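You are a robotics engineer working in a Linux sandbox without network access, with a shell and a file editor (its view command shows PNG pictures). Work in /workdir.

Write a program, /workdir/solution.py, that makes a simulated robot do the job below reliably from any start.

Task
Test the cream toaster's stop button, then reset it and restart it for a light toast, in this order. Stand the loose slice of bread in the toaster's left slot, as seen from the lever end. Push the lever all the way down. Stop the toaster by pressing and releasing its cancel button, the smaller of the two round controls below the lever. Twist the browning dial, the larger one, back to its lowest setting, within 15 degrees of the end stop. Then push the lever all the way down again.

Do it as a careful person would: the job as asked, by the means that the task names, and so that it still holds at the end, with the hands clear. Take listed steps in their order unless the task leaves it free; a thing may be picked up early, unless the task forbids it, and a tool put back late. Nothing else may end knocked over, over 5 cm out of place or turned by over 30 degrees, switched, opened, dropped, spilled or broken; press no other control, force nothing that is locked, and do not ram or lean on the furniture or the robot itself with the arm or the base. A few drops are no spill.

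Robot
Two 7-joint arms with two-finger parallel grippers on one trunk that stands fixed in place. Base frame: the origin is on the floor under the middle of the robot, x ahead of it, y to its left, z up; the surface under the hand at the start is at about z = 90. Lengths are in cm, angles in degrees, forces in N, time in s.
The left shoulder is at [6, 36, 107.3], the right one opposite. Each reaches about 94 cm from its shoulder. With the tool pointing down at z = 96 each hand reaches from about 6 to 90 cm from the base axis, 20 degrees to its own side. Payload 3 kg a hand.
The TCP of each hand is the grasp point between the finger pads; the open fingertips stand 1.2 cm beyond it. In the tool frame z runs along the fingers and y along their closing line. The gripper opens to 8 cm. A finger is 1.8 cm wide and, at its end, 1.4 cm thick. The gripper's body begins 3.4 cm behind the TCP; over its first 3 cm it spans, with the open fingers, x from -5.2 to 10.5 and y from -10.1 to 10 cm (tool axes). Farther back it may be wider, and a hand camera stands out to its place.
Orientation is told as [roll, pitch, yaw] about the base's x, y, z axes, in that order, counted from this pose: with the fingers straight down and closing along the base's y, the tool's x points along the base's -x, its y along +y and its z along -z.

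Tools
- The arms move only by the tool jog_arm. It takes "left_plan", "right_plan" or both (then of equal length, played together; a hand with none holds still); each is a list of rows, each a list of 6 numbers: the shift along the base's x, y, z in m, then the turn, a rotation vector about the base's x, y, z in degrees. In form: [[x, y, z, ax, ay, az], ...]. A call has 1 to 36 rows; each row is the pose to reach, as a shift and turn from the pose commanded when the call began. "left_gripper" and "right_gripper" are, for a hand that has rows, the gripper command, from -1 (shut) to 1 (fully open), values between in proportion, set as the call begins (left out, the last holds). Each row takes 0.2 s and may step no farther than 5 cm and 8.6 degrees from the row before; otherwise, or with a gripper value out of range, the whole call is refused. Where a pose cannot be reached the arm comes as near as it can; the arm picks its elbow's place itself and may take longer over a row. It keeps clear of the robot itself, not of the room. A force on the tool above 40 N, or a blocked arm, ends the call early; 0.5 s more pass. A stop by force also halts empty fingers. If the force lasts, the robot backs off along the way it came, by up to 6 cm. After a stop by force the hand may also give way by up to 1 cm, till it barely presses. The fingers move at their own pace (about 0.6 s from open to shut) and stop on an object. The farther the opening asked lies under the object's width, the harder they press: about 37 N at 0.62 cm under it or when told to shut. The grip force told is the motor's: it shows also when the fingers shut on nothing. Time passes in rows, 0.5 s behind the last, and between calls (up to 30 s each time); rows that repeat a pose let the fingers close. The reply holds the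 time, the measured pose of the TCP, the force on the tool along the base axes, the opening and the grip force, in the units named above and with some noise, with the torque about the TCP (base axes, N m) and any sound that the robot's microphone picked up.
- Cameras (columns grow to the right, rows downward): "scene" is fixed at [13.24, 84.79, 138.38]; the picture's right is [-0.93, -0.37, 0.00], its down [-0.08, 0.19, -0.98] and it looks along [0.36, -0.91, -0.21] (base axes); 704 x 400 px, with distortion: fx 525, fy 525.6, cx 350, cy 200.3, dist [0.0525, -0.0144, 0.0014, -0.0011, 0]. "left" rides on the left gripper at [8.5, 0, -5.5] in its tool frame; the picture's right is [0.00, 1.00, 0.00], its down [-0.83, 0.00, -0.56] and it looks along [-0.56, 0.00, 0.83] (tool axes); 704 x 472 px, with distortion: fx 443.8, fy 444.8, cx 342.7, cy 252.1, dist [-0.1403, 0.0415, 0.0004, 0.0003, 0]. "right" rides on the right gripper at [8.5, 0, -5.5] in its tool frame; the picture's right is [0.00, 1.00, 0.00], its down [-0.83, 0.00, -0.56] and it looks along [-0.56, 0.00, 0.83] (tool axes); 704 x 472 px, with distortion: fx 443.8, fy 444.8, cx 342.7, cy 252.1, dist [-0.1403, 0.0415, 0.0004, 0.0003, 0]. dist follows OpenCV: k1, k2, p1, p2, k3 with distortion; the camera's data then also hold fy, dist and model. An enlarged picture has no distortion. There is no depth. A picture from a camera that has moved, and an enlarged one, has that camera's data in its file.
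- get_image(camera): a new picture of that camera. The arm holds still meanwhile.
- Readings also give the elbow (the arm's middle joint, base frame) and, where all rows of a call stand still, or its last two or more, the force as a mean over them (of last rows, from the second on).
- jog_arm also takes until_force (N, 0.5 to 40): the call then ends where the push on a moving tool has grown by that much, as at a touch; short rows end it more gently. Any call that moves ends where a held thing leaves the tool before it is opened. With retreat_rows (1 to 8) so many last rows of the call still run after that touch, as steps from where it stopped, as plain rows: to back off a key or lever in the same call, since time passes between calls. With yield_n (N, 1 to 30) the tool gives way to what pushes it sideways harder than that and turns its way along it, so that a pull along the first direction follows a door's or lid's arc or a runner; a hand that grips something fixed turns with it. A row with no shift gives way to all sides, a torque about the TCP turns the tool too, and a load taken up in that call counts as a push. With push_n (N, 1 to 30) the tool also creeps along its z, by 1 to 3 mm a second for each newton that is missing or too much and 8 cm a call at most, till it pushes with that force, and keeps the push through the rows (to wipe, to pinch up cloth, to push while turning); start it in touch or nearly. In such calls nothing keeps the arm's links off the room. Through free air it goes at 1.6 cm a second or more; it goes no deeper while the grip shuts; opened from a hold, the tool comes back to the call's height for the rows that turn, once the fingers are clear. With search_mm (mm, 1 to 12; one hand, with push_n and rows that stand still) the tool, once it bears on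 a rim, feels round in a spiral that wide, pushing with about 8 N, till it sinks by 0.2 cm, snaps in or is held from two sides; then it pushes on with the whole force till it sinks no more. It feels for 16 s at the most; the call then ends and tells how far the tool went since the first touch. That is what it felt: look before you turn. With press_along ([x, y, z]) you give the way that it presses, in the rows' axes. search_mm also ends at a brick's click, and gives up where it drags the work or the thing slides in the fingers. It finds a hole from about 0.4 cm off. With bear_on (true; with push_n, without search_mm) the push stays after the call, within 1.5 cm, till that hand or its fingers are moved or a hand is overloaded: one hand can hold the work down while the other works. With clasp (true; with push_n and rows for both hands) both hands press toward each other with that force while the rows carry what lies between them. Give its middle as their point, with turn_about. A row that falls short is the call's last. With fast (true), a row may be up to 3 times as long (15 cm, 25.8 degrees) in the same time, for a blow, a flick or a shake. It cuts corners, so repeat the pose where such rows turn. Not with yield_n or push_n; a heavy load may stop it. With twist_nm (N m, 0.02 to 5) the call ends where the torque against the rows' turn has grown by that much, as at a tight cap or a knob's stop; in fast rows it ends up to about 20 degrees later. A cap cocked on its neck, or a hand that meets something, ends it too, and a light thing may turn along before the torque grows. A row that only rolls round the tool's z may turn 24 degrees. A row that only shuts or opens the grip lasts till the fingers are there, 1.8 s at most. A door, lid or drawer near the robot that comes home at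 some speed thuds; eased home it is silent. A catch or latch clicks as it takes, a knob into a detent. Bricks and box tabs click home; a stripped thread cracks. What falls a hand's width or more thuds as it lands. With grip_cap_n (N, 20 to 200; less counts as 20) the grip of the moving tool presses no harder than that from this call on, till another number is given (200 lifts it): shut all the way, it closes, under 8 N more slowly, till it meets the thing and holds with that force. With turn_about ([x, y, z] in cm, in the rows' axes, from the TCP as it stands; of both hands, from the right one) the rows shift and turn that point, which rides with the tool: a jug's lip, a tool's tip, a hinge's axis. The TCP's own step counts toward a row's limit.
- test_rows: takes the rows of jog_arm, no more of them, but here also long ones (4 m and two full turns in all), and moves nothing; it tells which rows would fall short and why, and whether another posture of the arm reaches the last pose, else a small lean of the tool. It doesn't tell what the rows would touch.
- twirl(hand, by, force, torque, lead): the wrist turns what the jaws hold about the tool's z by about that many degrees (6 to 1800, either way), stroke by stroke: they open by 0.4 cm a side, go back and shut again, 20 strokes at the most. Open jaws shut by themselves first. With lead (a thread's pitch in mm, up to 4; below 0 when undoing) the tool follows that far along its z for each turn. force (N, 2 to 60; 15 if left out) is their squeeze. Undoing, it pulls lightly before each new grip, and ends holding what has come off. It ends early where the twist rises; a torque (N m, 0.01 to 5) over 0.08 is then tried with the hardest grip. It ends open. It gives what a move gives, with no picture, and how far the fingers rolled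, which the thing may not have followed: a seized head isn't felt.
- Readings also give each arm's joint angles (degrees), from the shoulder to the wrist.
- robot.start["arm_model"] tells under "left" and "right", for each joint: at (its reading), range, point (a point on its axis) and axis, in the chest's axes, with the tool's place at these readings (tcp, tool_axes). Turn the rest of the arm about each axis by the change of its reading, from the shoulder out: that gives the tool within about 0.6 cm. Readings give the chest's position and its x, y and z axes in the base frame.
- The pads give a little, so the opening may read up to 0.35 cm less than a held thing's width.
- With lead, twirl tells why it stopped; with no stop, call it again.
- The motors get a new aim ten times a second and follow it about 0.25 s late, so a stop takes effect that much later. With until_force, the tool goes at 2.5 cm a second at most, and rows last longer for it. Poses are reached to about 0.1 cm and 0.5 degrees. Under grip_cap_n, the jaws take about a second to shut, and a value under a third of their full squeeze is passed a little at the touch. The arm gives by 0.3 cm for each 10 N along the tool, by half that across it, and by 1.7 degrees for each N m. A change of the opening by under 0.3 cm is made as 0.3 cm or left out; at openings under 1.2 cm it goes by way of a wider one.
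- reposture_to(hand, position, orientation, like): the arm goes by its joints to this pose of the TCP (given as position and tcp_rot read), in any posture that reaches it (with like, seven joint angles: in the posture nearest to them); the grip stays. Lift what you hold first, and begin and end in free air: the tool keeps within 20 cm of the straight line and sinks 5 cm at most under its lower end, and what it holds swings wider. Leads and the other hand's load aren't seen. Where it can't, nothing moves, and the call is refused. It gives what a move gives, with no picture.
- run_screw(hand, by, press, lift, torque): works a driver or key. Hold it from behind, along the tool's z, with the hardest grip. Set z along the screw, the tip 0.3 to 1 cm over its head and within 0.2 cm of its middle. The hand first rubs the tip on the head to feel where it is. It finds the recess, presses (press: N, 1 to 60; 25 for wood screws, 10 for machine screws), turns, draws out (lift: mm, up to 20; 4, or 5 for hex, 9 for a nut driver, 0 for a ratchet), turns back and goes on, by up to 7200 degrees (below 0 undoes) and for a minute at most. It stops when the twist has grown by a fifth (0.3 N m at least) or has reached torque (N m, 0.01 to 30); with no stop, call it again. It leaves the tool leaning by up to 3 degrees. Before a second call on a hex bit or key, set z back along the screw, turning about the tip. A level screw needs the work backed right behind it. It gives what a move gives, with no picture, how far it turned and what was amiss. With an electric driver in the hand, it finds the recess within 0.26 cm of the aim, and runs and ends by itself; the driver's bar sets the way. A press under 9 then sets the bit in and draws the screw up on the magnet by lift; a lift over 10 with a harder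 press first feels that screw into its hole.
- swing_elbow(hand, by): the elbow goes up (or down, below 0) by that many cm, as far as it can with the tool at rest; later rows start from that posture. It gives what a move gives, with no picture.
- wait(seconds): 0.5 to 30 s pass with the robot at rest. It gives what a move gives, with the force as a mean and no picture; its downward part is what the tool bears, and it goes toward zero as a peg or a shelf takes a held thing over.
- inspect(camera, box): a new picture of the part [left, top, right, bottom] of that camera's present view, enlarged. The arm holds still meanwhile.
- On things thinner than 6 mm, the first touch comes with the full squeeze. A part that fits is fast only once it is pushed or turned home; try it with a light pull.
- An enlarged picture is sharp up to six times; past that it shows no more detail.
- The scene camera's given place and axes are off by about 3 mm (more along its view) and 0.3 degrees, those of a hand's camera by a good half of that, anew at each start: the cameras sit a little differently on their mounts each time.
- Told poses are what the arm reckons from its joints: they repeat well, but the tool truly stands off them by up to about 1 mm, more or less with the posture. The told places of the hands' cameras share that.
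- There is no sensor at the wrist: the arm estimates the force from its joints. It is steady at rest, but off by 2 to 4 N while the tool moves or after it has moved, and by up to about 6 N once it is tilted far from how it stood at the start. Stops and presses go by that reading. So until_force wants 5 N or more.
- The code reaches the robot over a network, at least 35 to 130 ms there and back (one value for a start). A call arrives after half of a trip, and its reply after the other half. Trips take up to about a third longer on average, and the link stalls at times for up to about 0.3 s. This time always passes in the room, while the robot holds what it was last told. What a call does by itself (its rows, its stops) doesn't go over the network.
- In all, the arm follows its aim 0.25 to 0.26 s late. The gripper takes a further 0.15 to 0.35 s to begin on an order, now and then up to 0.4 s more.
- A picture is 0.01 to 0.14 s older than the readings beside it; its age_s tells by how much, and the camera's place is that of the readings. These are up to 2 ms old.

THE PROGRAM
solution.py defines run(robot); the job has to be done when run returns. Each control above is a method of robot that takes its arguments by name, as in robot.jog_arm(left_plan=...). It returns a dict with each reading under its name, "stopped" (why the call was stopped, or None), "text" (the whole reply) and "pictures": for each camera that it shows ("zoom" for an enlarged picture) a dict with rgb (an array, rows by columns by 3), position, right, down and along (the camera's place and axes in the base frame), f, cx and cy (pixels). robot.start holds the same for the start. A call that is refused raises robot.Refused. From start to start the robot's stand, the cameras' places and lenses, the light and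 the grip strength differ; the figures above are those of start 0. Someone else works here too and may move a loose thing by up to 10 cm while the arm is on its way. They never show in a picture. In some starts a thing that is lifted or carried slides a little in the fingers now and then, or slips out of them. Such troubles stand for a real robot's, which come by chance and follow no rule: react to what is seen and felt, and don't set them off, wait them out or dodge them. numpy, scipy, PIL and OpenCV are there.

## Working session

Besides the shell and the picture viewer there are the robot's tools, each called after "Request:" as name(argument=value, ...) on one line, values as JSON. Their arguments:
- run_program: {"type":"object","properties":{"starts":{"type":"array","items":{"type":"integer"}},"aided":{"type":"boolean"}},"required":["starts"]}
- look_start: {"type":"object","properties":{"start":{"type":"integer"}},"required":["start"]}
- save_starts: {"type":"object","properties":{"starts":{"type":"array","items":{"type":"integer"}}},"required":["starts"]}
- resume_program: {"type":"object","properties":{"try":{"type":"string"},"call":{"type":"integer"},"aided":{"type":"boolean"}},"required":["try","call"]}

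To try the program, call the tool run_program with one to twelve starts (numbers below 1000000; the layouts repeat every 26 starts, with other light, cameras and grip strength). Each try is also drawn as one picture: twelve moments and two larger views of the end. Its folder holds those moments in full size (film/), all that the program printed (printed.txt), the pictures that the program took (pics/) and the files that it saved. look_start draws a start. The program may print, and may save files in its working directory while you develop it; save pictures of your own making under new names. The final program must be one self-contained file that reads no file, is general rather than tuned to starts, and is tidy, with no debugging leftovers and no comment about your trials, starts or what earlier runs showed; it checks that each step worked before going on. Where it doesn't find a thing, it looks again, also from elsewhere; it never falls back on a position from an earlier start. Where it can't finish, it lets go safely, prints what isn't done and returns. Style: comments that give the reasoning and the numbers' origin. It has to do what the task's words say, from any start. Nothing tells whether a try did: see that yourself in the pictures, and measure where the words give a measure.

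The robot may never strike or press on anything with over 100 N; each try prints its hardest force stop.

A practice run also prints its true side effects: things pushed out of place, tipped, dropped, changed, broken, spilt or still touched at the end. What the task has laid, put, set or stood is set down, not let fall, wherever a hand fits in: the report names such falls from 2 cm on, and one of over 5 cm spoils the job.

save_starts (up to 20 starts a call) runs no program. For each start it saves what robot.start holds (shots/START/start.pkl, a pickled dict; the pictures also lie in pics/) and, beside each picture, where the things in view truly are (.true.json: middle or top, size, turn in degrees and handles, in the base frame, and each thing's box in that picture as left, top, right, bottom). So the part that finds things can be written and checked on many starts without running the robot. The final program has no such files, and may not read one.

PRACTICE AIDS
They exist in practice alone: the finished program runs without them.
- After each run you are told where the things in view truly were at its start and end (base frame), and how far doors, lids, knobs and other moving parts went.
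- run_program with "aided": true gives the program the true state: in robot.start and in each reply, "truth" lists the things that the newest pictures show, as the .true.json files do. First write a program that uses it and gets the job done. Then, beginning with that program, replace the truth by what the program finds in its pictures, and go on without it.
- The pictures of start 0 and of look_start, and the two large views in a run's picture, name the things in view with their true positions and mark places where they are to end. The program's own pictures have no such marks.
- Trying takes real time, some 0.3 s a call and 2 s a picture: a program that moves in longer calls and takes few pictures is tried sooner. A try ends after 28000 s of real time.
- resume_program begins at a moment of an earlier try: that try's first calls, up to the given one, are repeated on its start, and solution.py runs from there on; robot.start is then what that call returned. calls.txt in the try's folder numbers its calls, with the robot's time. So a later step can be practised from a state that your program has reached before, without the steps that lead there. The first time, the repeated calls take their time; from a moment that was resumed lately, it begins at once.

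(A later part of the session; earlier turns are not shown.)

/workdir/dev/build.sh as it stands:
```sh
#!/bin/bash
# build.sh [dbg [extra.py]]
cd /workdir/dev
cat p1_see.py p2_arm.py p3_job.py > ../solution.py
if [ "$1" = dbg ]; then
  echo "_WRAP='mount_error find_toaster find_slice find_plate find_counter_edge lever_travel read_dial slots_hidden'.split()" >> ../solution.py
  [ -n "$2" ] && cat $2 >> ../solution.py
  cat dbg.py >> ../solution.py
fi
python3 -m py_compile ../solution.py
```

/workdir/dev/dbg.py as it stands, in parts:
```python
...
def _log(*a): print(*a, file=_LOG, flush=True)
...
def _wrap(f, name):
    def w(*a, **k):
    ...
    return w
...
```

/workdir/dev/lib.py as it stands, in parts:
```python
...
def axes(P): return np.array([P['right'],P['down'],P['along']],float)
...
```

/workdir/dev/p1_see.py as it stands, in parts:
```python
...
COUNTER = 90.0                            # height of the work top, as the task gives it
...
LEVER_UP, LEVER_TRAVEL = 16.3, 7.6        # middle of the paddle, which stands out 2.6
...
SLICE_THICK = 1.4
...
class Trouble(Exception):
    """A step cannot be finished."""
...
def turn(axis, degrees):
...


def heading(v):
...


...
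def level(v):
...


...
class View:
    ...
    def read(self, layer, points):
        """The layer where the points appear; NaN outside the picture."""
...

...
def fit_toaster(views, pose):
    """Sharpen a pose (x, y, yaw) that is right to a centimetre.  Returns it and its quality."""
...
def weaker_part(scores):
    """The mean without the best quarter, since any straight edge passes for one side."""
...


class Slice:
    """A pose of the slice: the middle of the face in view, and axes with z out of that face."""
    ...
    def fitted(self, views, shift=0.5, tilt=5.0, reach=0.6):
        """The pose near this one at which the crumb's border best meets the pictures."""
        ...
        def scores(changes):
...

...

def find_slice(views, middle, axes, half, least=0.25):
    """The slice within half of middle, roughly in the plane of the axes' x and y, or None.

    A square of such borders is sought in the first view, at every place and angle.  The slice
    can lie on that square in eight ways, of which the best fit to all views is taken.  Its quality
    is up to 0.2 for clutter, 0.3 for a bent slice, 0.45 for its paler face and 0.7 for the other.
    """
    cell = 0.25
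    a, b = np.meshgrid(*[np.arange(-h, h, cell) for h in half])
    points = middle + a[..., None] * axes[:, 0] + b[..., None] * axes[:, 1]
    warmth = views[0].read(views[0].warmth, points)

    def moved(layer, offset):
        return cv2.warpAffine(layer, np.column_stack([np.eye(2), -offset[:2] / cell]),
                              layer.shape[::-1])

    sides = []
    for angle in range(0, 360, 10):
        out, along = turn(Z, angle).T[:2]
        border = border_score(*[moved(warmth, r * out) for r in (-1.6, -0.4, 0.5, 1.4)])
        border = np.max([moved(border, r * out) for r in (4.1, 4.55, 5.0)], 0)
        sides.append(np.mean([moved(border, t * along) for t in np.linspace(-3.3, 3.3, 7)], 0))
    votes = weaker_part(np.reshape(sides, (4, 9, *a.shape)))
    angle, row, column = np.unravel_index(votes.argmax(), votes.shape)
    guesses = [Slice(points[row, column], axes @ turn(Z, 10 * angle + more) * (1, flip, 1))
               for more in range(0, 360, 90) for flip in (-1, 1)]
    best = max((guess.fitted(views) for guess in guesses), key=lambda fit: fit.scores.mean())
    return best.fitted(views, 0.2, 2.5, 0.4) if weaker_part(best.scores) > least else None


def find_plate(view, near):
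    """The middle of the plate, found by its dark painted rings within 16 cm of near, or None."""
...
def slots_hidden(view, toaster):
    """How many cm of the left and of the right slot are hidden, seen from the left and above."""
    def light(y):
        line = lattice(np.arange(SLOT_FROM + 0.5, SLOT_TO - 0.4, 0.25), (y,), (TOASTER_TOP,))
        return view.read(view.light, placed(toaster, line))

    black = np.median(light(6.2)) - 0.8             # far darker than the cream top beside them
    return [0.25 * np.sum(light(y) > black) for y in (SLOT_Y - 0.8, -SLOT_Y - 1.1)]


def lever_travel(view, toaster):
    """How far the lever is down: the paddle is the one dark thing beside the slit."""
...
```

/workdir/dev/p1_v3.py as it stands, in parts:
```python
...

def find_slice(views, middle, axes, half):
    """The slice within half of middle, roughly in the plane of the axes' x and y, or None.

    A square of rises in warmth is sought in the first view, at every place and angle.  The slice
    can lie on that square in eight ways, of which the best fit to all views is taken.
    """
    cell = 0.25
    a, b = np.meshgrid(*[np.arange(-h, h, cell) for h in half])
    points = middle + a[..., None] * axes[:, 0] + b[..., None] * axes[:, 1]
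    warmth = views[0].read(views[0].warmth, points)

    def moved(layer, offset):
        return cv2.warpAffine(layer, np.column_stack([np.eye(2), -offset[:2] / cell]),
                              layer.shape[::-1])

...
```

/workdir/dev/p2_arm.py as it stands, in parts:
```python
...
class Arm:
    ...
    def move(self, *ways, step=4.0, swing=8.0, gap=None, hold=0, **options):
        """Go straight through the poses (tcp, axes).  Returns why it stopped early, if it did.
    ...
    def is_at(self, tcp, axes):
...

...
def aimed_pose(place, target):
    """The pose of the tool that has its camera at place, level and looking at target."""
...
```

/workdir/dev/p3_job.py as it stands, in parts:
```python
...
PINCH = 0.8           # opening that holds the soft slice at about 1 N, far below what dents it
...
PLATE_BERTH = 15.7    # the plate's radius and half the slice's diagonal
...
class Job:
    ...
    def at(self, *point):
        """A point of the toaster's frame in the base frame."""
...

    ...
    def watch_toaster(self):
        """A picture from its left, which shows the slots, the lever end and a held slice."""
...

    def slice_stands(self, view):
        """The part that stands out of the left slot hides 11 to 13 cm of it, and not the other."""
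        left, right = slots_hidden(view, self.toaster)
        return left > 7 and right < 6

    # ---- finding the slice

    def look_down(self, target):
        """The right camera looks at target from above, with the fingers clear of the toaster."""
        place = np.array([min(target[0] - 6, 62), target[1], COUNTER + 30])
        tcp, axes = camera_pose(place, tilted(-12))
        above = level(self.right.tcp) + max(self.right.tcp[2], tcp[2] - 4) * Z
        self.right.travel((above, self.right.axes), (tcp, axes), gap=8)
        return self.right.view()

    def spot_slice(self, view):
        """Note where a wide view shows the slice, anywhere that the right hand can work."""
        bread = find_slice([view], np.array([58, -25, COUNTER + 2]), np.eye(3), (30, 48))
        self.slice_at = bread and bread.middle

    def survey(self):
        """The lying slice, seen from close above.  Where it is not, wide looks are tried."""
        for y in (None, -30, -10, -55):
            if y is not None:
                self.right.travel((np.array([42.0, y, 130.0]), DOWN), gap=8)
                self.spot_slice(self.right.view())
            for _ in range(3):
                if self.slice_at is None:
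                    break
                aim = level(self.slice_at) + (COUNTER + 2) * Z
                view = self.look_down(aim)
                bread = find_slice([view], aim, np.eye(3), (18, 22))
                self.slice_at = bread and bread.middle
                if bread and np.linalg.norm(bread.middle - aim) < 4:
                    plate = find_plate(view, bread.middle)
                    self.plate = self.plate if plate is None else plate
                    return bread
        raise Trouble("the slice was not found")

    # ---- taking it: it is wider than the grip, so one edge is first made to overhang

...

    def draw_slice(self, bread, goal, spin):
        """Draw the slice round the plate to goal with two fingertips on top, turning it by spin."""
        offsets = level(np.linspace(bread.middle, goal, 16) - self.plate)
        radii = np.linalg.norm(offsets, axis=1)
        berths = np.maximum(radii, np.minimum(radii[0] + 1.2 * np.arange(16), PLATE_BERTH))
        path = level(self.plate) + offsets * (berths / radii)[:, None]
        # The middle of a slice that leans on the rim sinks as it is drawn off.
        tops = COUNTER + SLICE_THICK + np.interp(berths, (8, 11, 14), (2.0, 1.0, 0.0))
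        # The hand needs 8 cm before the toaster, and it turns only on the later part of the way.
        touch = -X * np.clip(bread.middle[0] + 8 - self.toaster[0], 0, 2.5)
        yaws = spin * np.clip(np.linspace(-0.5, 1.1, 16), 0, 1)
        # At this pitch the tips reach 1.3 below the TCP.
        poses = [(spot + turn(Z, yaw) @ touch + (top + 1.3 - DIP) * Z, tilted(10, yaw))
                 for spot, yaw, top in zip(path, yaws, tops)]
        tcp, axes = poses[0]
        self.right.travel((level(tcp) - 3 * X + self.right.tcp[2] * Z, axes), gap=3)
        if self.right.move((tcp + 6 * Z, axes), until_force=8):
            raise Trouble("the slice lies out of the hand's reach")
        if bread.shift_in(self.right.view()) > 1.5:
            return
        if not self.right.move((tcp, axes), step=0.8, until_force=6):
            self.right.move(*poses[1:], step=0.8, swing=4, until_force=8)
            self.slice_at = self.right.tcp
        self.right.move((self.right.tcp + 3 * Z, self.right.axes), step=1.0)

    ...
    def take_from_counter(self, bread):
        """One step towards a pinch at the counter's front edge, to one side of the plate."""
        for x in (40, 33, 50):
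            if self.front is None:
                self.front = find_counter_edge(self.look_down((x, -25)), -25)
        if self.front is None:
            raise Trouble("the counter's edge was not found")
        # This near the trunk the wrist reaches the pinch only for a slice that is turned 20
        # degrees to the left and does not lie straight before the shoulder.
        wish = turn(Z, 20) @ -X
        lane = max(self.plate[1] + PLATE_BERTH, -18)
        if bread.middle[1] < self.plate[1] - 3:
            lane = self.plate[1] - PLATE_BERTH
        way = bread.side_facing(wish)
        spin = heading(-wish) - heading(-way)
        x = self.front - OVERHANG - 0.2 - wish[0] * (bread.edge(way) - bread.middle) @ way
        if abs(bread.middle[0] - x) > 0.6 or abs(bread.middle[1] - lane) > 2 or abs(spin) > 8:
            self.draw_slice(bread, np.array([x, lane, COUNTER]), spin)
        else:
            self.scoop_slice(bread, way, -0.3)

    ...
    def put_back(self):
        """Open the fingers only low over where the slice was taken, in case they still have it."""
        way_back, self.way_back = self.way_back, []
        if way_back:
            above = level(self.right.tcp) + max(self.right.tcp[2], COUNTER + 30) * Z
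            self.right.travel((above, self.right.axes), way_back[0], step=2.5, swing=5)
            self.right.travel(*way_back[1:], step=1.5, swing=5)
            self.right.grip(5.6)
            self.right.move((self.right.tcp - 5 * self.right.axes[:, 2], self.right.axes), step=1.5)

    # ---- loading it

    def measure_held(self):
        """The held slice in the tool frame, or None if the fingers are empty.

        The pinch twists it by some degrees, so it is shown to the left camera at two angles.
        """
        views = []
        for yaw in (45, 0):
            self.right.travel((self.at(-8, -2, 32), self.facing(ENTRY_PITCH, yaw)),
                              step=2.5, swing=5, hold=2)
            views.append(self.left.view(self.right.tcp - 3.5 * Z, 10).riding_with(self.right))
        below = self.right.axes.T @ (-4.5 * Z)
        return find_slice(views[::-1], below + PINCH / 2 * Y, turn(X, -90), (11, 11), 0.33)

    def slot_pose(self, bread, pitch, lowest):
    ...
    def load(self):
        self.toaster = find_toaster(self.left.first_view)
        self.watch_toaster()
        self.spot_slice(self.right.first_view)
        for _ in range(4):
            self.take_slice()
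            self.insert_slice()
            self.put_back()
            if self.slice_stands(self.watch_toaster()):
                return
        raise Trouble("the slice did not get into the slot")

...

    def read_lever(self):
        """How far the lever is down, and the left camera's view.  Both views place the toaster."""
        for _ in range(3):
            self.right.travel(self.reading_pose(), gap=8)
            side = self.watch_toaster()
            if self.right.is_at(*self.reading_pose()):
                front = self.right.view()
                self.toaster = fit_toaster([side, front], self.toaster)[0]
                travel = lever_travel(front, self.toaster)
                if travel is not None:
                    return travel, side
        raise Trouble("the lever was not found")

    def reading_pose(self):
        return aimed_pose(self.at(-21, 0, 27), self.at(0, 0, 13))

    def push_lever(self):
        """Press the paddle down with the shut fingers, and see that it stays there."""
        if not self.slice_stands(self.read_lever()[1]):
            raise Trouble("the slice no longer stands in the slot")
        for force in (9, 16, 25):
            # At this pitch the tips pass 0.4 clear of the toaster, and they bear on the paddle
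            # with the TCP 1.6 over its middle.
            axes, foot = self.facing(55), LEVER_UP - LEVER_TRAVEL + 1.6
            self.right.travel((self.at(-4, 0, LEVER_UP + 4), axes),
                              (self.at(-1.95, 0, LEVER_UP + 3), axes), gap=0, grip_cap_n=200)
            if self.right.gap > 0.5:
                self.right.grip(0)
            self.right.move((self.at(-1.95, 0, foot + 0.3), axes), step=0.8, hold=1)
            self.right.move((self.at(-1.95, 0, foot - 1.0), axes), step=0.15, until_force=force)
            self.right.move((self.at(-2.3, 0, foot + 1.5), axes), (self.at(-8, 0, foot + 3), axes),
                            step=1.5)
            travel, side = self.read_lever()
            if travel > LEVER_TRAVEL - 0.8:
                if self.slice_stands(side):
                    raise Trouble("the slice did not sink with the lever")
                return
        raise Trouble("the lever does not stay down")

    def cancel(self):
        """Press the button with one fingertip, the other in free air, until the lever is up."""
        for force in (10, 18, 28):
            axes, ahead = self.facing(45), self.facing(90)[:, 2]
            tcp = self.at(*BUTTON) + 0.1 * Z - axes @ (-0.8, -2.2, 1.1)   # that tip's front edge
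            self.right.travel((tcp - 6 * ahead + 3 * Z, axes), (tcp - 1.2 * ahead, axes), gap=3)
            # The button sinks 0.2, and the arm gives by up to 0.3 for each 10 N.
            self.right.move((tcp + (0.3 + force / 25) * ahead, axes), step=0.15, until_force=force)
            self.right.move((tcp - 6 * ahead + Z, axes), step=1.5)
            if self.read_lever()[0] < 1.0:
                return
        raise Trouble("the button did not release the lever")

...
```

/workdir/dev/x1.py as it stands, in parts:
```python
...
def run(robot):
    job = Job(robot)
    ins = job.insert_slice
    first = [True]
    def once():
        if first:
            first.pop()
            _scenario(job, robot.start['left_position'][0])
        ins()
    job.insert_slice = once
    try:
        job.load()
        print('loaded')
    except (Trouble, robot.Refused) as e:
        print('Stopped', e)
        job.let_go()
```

```bash
cd /workdir/dev; cat dbg.py; cat t24.py; cat lg.sh sc.sh; cat tools.py; cat data.py; ls /workdir; ls /workdir/tries 2>/dev/null | tail -20
```

```text
# ======== debugging wrapper (dev only)
import sys as _sys, inspect as _insp
np.set_printoptions(precision=2, suppress=True, linewidth=200)
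_LOG = open('log.txt', 'w')
def _log(*a): print(*a, file=_LOG, flush=True)
_T = {}
def _truth(rep):
    t = rep.get('truth')
    if isinstance(t, dict): t = t.get('things', t)
    for x in t or []: _T[x['name']] = x
    return {x['name'] for x in t or []}
def _caller():
    return '<'.join(f.function for f in _insp.stack()[2:7] if f.function not in ('w', 'move', 'travel', 'run', '_run', '<module>', '_move'))[:34]
_mv = Arm.move
def _move(self, *w, **k):
    r = _mv(self, *w, **k); R = self.reply; h = self.side
    extra = [l for l in R['text'].split('\n') if l.startswith('heard')]
    _log(f"t={R['clock']:.1f} {_caller()} {h[0]} p={self.tcp} e={np.linalg.norm(self.tcp-w[-1][0]):.2f} r={R[h+'_tcp_rot']} F={R[h+'_contact_force']} g={R[h+'_finger_gap']}/{R[h+'_grip_force']} q={np.round(R[h+'_joint angles']).astype(int).tolist()}", (r or '')[:70], *extra)
    return r
Arm.move = _move
_N = [0]
def _short(v):
    if isinstance(v, Slice): return f'q={weaker_part(v.scores):.2f} mid={v.middle} n={v.normal} x={v.axes[:,0]} det={np.linalg.det(v.axes):.0f}'
    if isinstance(v, list): return str([float(x) for x in v])
    if isinstance(v, np.ndarray) and v.ndim == 2 and len(v) > 8: return f'outline[{v.min(0)}..{v.max(0)}]'
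    if isinstance(v, tuple): return '(' + ', '.join(_short(x) for x in v) + ')'
    if isinstance(v, (float, np.floating)): return f'{v:.2f}'
    return str(v).replace('\n', '')
def _wrap(f, name):
    def w(*a, **k):
        r = f(*a, **k); _log('   ', name, _short(r)); return r
    return w
for _n in _WRAP if '_WRAP' in globals() else ():
    if _n in globals(): globals()[_n] = _wrap(globals()[_n], _n)
    elif hasattr(Job, _n): setattr(Job, _n, _wrap(getattr(Job, _n), _n))
Slice.shift_in = _wrap(Slice.shift_in, 'shift_in')
_run = run
def run(robot):
    for m in ('get_image', 'inspect'):
        def mk(f, m):
            def g(**k):
                rep = f(**k); seen = _truth(rep); _N[0] += 1
                s = _T.get('slice of bread') if 'slice of bread' in seen else None
                _log('  PIC', _N[0], m, k.get('camera'), s and (s['centre'], s.get('top_z')) or '')
                return rep
            return g
        setattr(robot, m, mk(getattr(robot, m), m))
    _run(robot)
import sys
src=open(sys.argv[1]).read().replace("    return best.fitted(views, 0.2, 2.5, 0.4) if weaker_part(best.scores) > least else None","    best.quality=weaker_part(best.scores); best.fine=best.fitted(views, 0.2, 2.5, 0.4); return best")
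exec(src)
import tools as T, data, pickle, itertools, types
from multiprocessing import Pool
np.set_printoptions(precision=2,suppress=True,linewidth=190)
def view(d): return View(T.LP(d['file']),d['shift'],View(T.LP(d['first'])).grey)
def ride(d): return view(d).riding_with(types.SimpleNamespace(tcp=d['pose']['right'][0],axes=d['pose']['right'][1]))
J=[]
for _,g in itertools.groupby(list(data.pics('01[78]_*'))+list(data.pics('020_*')),key=lambda d:d['run']):
    g=list(g); z=[d for d in g if d['zoom']]
    J+=[('held',p) for p in zip(z[::2],z[1::2])]
    seen=set()
    for d in g:
        w=d['last'].split('<')[0]
        if d['cam']=='right' and w in('look_down','survey') and any(a.startswith('find_slice') for a in d['after']):
            t=data.nums(d['line'].split('right')[1])[:3]; key=(w,*np.round(t/2),*np.round(d['pose']['right'][0]/3))
            if key not in seen: J.append((w,d))
            seen.add(key)
def one(j):
    k,p=j
    if k=='held':
        a,b=p; ax=b['pose']['right'][1]; vs=[ride(b),ride(a)]
        t=data.nums(b['line'].split('left')[1])[:3]; tl=ax.T@(t-b['pose']['right'][0])
        h=find_slice(vs,ax.T@(-4.5*Z)+0.4*Y,turn(X,-90),(11,11))
        return 'held' if t[2]>110 else 'empty',b['file'],h.quality,h.fine.middle-tl
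    v=view(p); t=data.nums(p['line'].split('right')[1])[:3]
    if k=='survey': mid,half=np.array([58,-25,92.]),(30,48)
    else: mid,half=p['pose']['right'][0]*(1,1,0)+(-1,0,92.),(18,22)
    h=find_slice([v],mid,np.eye(3),half)
    uv=v.pixels(t); inside=85<t[2]<100 and 60<uv[0]<644 and 50<uv[1]<400
    out=not(85<t[2]<100 and -60<uv[0]<764 and -50<uv[1]<500)
    near=np.linalg.norm((t-mid)[:2])<5
    return k+('_none' if out else '_part' if not inside else '_near' if near and k!='survey' else '_far'),p['file'],h.quality,h.fine.middle-t
with Pool(2) as p: R=p.map(one,J,1)
pickle.dump(R,open('r24.pkl','wb'))
for k in sorted({r[0] for r in R}):
    q=np.sort([r[2] for r in R if r[0]==k]); e=np.array([r[3] for r in R if r[0]==k])
    if 'none' in k or k=='empty': print(k,len(q),'max',q[-6:])
    else:
        print(k,len(q),'min',q[:6],'med',np.median(q).round(2),'err',e.mean(0),e.std(0),np.abs(e).max(0))
        for r in R:
            if r[0]==k and np.linalg.norm(r[3][:2])>(1 if k in('held','look_down_near') else 3): print('    ',r[1][14:],round(r[2],2),r[3])
#!/bin/bash
# lg.sh RUN [from] [to]
sed -n "${2:-1},${3:-999}p" /workdir/runs/$1/log.txt | sed -E 's/<(load|take_slice|_run_code|push_lever|survey)//g; s/ +/ /g; s/\[ /[/g; s/ \]/]/g; s/, /,/g; s/stopped in row/STOP/' | cut -c1-${4:-175}
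#!/bin/bash
# sc.sh RUN [width]: the log after the scenario, condensed
f=/workdir/runs/$1/log.txt
n=$(grep -n "SCENARIO END" $f | cut -d: -f1)
./lg.sh $1 $n 999 400 | grep -vE "find_toaster|slots_hidden" | sed -E 's/<(take_from_[a-z]*|take_sl[a-z]*|take_s|take_|tak|ta|t|take_fro[a-z_]*|insert_slice|once)//g; s/ g=[0-9.]+\/[0-9.]+//; s/get_image //; s/ e=0\.[0-2][0-9]//; s/find_slice/FS/; s/ det=-?1//' | sed -E "${3:-s/ q=\[[-0-9,]*\]//}" | cut -c1-${2:-150}
import sys; sys.path.insert(0,'/workdir/dev')
from lib import *
import json,glob
def L(run,name): return pickle.load(open(glob.glob(f'/workdir/runs/{run}*')[0]+f'/{name}.pkl','rb'))['pic']
def LP(path):
    P=json.load(open(path.replace('.png','.json')))
    P={k:(np.array(v,float) if isinstance(v,list) else v) for k,v in P.items()}
    P['rgb']=cv2.imread(path)[:,:,::-1].copy(); return P
def ortho(P,o,u,v,nu,nv,res):
    a,b=np.meshgrid(np.arange(nu)*res,np.arange(nv)*res)
    X=np.asarray(o,float)+a[...,None]*np.asarray(u,float)+b[...,None]*np.asarray(v,float)
    uv=project(P,X).astype(np.float32)
    return cv2.remap(P['rgb'],uv[...,0],uv[...,1],cv2.INTER_CUBIC)
def grid(im,px,lab0,lab1):
    im=im.copy()
    for i in range(0,im.shape[1],px):
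        im[:,i]=im[:,i]*0.7+np.array([0,0,255])*0.3
        if (i//px)%2==0: cv2.putText(im,str(lab0(i//px)),(i,10),0,0.35,(255,0,0))
    for i in range(0,im.shape[0],px):
        im[i]=im[i]*0.7+np.array([0,0,255])*0.3
        if (i//px)%2==0: cv2.putText(im,str(lab1(i//px)),(0,i),0,0.35,(255,0,0))
    return im
def save(n,im): cv2.imwrite('/workdir/dev/'+n+'.png',np.ascontiguousarray(im[:,:,::-1]))
"""all logged pictures with the arm poses at that time"""
import glob,re,numpy as np
from scipy.spatial.transform import Rotation
import tools as T
def nums(s): return np.array([float(x) for x in re.findall(r'-?\d+\.?\d*(?:e-?\d+)?',s)])
def pics(pattern):
    for d in sorted(glob.glob('/workdir/runs/'+pattern)):
        try: L=open(d+'/log.txt').read().split('\n')
        except: continue
        files=[f for f in sorted(glob.glob(d+'/pics/*.png')) if '/000_' not in f]
        mount={'left':nums(L[0]),'right':nums(L[1])}
        pose={}; k=0; plane=(np.array([0,1.,0]),0.7)
        for i,l in enumerate(L):
            m=re.match(r't=\S+ (\S*) ([lr]) p=(\[.*?\]) e=\S+ r=(\[.*?\])',l)
            if m:
                h='left' if m[2]=='l' else 'right'
                pose[h]=(nums(m[3]),Rotation.from_euler('xyz',nums(m[4]),degrees=True).as_matrix()@np.diag([-1.,1,-1])); last=m[1]
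            if l.startswith('    measure_held ('): n=nums(l); plane=(n[:3]/np.linalg.norm(n[:3]),n[3])
            if l.startswith('t=') and 'measure_held' in l.split()[1]: plane=(np.array([0,1.,0]),0.7)
            m=re.match(r'  PIC \d+ (\w+) (\w+)',l)
            if m:
                after=[]
                for x in L[i+1:]:
                    if not x.startswith('    '): break
                    after.append(x.strip())
                yield dict(run=d.split('/')[-1],file=files[k],cam=m[2],zoom=m[1]=='inspect',pose=dict(pose),shift=pose[m[2]][1]@mount[m[2]],last=last,after=after,first=d+f'/pics/000_{m[2]}.png',line=l,plane=plane)
                k+=1
__pycache__
dev
pics
runs
shots
solution.py
start0
```

```bash
cd /workdir/dev; cp p1_see.py p1_v5.py; cp p3_job.py p3_v5.py
python3 - <<'EOF'
import re
def sub(f, a, b):
    s=open(f).read(); assert s.count(a)==1,(f,a,s.count(a)); open(f,'w').write(s.replace(a,b))
f='p1_see.py'
sub(f,'''def find_slice(views, middle, axes, half, least=0.25):
    """The slice within half of middle, roughly in the plane of the axes' x and y, or None.

    A square of such borders is sought in the first view, at every place and angle.  The slice
    can lie on that square in eight ways, of which the best fit to all views is taken.  Its quality
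    is up to 0.2 for clutter, 0.3 for a bent slice, 0.45 for its paler face and 0.7 for the other.
    """''','''def find_slice(views, middle, axes, half):
    """The likeliest slice within half of middle, near the plane of the axes' x and y, and its
    quality.

    A square of crumb borders is sought in the first view, at every place and angle.  The slice
    can lie on that square in eight ways, of which the best fit to all views is taken.
    """''')
sub(f,'''    return best.fitted(views, 0.2, 2.5, 0.4) if weaker_part(best.scores) > least else None''',
'''    return best.fitted(views, 0.2, 2.5, 0.4), weaker_part(best.scores)''')
sub(f,'''    """How many cm of the left and of the right slot are hidden, seen from the left and above."""''',
'''    """How many cm of the left and of the right slot something bright hides."""''')
f='p3_job.py'
sub(f,'''    def slice_stands(self, view):
        """The part that stands out of the left slot hides 11 to 13 cm of it, and not the other."""
        left, right = slots_hidden(view, self.toaster)
        return left > 7 and right < 6

''','''    def reading_pose(self):
        return aimed_pose(self.at(-21, 0, 27), self.at(0, 0, 13))

    def read_toaster(self):
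        """How far the lever is down, and whether the slice stands out of the left slot.

        Such a slice hides 10 to 13 cm of that slot from the side.  If it leans it hides the other
        slot too, so that one is checked from the front.  Both views also place the toaster.
        """
        for _ in range(3):
            self.right.travel(self.reading_pose(), gap=8)
            side = self.watch_toaster()
            if self.right.is_at(*self.reading_pose()):
                front = self.right.view()
                self.toaster = fit_toaster([side, front], self.toaster)[0]
                travel = lever_travel(front, self.toaster)
                if travel is not None:
                    return travel, (slots_hidden(side, self.toaster)[0] > 7
                                    and slots_hidden(front, self.toaster)[1] < 5)
        raise Trouble("the lever was not found")

''')
sub(f,'''        """The right camera looks at target from above, with the fingers clear of the toaster."""
        place = np.array([min(target[0] - 6, 62), target[1], COUNTER + 30])
''','''        """The right camera looks at target from above, with the fingers higher than the toaster.

        It stays where the arm reaches, and on the right of the other hand.
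        """
        place = np.array([np.clip(target[0] - 6, 34, 62),
                          np.clip(target[1], -60, self.toaster[1]), COUNTER + 30])
''')
sub(f,'''        """Note where a wide view shows the slice, anywhere that the right hand can work."""
        bread = find_slice([view], np.array([58, -25, COUNTER + 2]), np.eye(3), (30, 48))
        self.slice_at = bread and bread.middle
''','''        """Note the likeliest place in a wide view, anywhere that the right hand can work."""
        bread, _ = find_slice([view], np.array([58, -25, COUNTER + 2]), np.eye(3), (30, 48))
        self.slice_at = bread.middle
''')
sub(f,'''                if self.slice_at is None:
                    break
                aim = level(self.slice_at) + (COUNTER + 2) * Z
                view = self.look_down(aim)
                bread = find_slice([view], aim, np.eye(3), (18, 22))
                self.slice_at = bread and bread.middle
                if bread and np.linalg.norm(bread.middle - aim) < 4:
                    plate = find_plate(view, bread.middle)
                    self.plate = self.plate if plate is None else plate
                    return bread
''','''                aim = level(self.slice_at) + (COUNTER + 2) * Z
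                view = self.look_down(aim)
                bread, quality = find_slice([view], aim, np.eye(3), (18, 22))
                self.slice_at = bread.middle
                if np.linalg.norm(bread.middle - aim) < 4:
                    if quality < 0.3:               # from here the slice gives 0.45, clutter 0.2
                        break
                    plate = find_plate(view, bread.middle)
                    self.plate = self.plate if plate is None else plate
                    return bread
''')
sub(f,'''    def draw_slice(self, bread, goal, spin):
        """Draw the slice round the plate to goal with two fingertips on top, turning it by spin."""
        offsets = level(np.linspace(bread.middle, goal, 16) - self.plate)
        radii = np.linalg.norm(offsets, axis=1)
        berths = np.maximum(radii, np.minimum(radii[0] + 1.2 * np.arange(16), PLATE_BERTH))
        path = level(self.plate) + offsets * (berths / radii)[:, None]
        # The middle of a slice that leans on the rim sinks as it is drawn off.
        tops = COUNTER + SLICE_THICK + np.interp(berths, (8, 11, 14), (2.0, 1.0, 0.0))
        # The hand needs 8 cm before the toaster, and it turns only on the later part of the way.
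        touch = -X * np.clip(bread.middle[0] + 8 - self.toaster[0], 0, 2.5)
        yaws = spin * np.clip(np.linspace(-0.5, 1.1, 16), 0, 1)
''','''    def way_round_plate(self, start, goal):
        """Level points from start to a goal at the counter's edge that keep a slice off the plate.

        Before the plate there is no room, so the way leads straight off it and round its back.
        """
        a, b = level(start - self.plate), level(goal - self.plate)
        offsets = np.linspace(a, b, 16)
        if np.linalg.norm(offsets, axis=1).min() < PLATE_BERTH - 1:
            arc = [turn(Z, h) @ X * PLATE_BERTH for h in np.linspace(heading(a), heading(b), 12)]
            offsets = np.vstack([np.linspace(a, arc[0], 6), arc[1:-1], np.linspace(arc[-1], b, 6)])
        offsets[:, 0] = np.maximum(offsets[:, 0], min(a[0], b[0]))
        return level(self.plate) + offsets

    def draw_slice(self, bread, goal, spin):
        """Draw the slice to goal with two fingertips on top of it, and turn it by spin."""
        path = self.way_round_plate(bread.middle, goal)
        # The middle of a slice that leans on the rim sinks as it is drawn off.
        radii = np.linalg.norm(level(path - self.plate), axis=1)
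        tops = COUNTER + SLICE_THICK + np.interp(radii, (8, 11, 14), (2.0, 1.0, 0.0))
        # The hand needs 8 cm before the toaster, and it turns only on the last part of the way.
        touch = -X * np.clip(path[:, 0].max() + 8 - self.toaster[0], 0, 2.5)
        yaws = spin * np.clip(np.linspace(-1.5, 1.1, len(path)), 0, 1)
''')
sub(f,'''        if bread.middle[1] < self.plate[1] - 3:
            lane = self.plate[1] - PLATE_BERTH
''','')
sub(f,'''        """One step towards a pinch at the counter's front edge, to one side of the plate."""''',
'''        """One step towards a pinch at the counter's front edge, to the left of the plate."""''')
sub(f,'''            self.right.move((self.right.tcp - 5 * self.right.axes[:, 2], self.right.axes), step=1.5)

    # ---- loading it''','''            clear, axes = self.right.tcp - 5 * self.right.axes[:, 2], self.right.axes
            self.right.move((clear, axes), (clear + 15 * Z, axes), step=1.5)

    # ---- loading it''')
sub(f,'''        return find_slice(views[::-1], below + PINCH / 2 * Y, turn(X, -90), (11, 11), 0.33)
''','''        bread, quality = find_slice(views[::-1], below + PINCH / 2 * Y, turn(X, -90), (11, 11))
        return bread if quality > 0.2 else None     # a held slice gives 0.3 or more, clutter 0.1
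''')
sub(f,'''            if self.slice_stands(self.watch_toaster()):
                return
''','''            if self.read_toaster()[1]:
                return
''')
s=open(f).read()
a=s.index('    def read_lever(self):'); b=s.index('    def push_lever(self):')
open(f,'w').write(s[:a]+s[b:])
sub(f,'''        if not self.slice_stands(self.read_lever()[1]):
''','''        if not self.read_toaster()[1]:
''')
sub(f,'''            travel, side = self.read_lever()
            if travel > LEVER_TRAVEL - 0.8:
                if self.slice_stands(side):
''','''            travel, stands_out = self.read_toaster()
            if travel > LEVER_TRAVEL - 0.8:
                if stands_out:
''')
sub(f,'self.read_lever()[0]','self.read_toaster()[0]')
sub(f,'self.read_lever()\n','self.read_toaster()\n')
f='dbg.py'
sub(f,"Slice.shift_in = _wrap(Slice.shift_in, 'shift_in')","""_si = Slice.shift_in
def _shift_in(self, view):
    r = _si(self, view); seen = np.isfinite(view.read(view.light, self.outline))
    _log(f'    shift_in {r:.2f} seen={seen.sum()} score={self.fitted([view], 0.3, 3.0).scores[seen].mean():.2f}'); return r
Slice.shift_in = _shift_in""")
sub(f,"q={weaker_part(v.scores):.2f} ","")
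EOF
grep -n "read_lever\|slice_stands" p3_job.py; grep -n "" x1.py | sed -n 14,30p; python3 - <<'EOF'
import pickle,glob
for s in range(40):
    d=pickle.load(open(f'/workdir/shots/{s}/start.pkl','rb')); print(s,d['left_position'][0],end=' | ')
EOF
```

```text
14:        R.grip(5.6)
15:        R.move((R.tcp - 4 * R.axes[:, 2] + (0, -3, 0), R.axes), step=1.5)
16:        R.move((R.tcp + 12 * Z, R.axes))
17:    table = {47.15: lambda: drop(-9, -6, 18),
18:             45.3: lambda: drop(-11, -14, 30, yaw=15),
19:             59.02: lambda: lay(0, -11, -10),
20:             55.64: lambda: lay(3, 24, 40),
21:             46.52: lambda: drop(-8, -2, 32, yaw=45),
22:             47.73: lambda: lay(0, -14),
23:             52.91: lambda: lay(0, 19, 20),
24:             53.91: lambda: drop(-13, -20, 29),
25:             47.84: lambda: lay(11, 0),
26:             52.63: lambda: lay(2, -12, 15),
27:             61.48: lambda: lay(-5, -7, 30),
28:             46.51: lambda: drop(-10, -8, 31, yaw=30),
29:             47.54: lambda: lay(0, 21, 10), 55.95: lambda: lay(0, -14), 48.12: lambda: drop(-10, -8, 20),
30:             46.7: lambda: lay(1, 20, 0)}
0 50.57 | 1 47.66 | 2 56.54 | 3 48.39 | 4 47.04 | 5 52.55 | 6 47.49 | 7 47.48 | 8 58.5 | 9 47.47 | 10 46.45 | 11 47.96 | 12 50.5 | 13 47.41 | 14 47.75 | 15 52.51 | 16 46.06 | 17 47.15 | 18 45.3 | 19 59.02 | 20 55.64 | 21 46.52 | 22 47.73 | 23 52.91 | 24 53.91 | 25 47.84 | 26 52.63 | 27 61.48 | 28 46.51 | 29 47.54 | 30 46.7 | 31 61.95 | 32 55.95 | 33 47.79 | 34 49.88 | 35 48.12 | 36 54.65 | 37 47.69 | 38 63.1 | 39 47.98 | 
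```

```bash
cd /workdir/dev; sed -i 's/^        job.let_go()/        with suppress(Trouble, robot.Refused): job.let_go()/' x1.py; tail -5 x1.py; ./build.sh dbg x1.py
```

```text
        job.load()
        print('loaded')
    except (Trouble, robot.Refused) as e:
        print('Stopped', e)
        with suppress(Trouble, robot.Refused): job.let_go()
```

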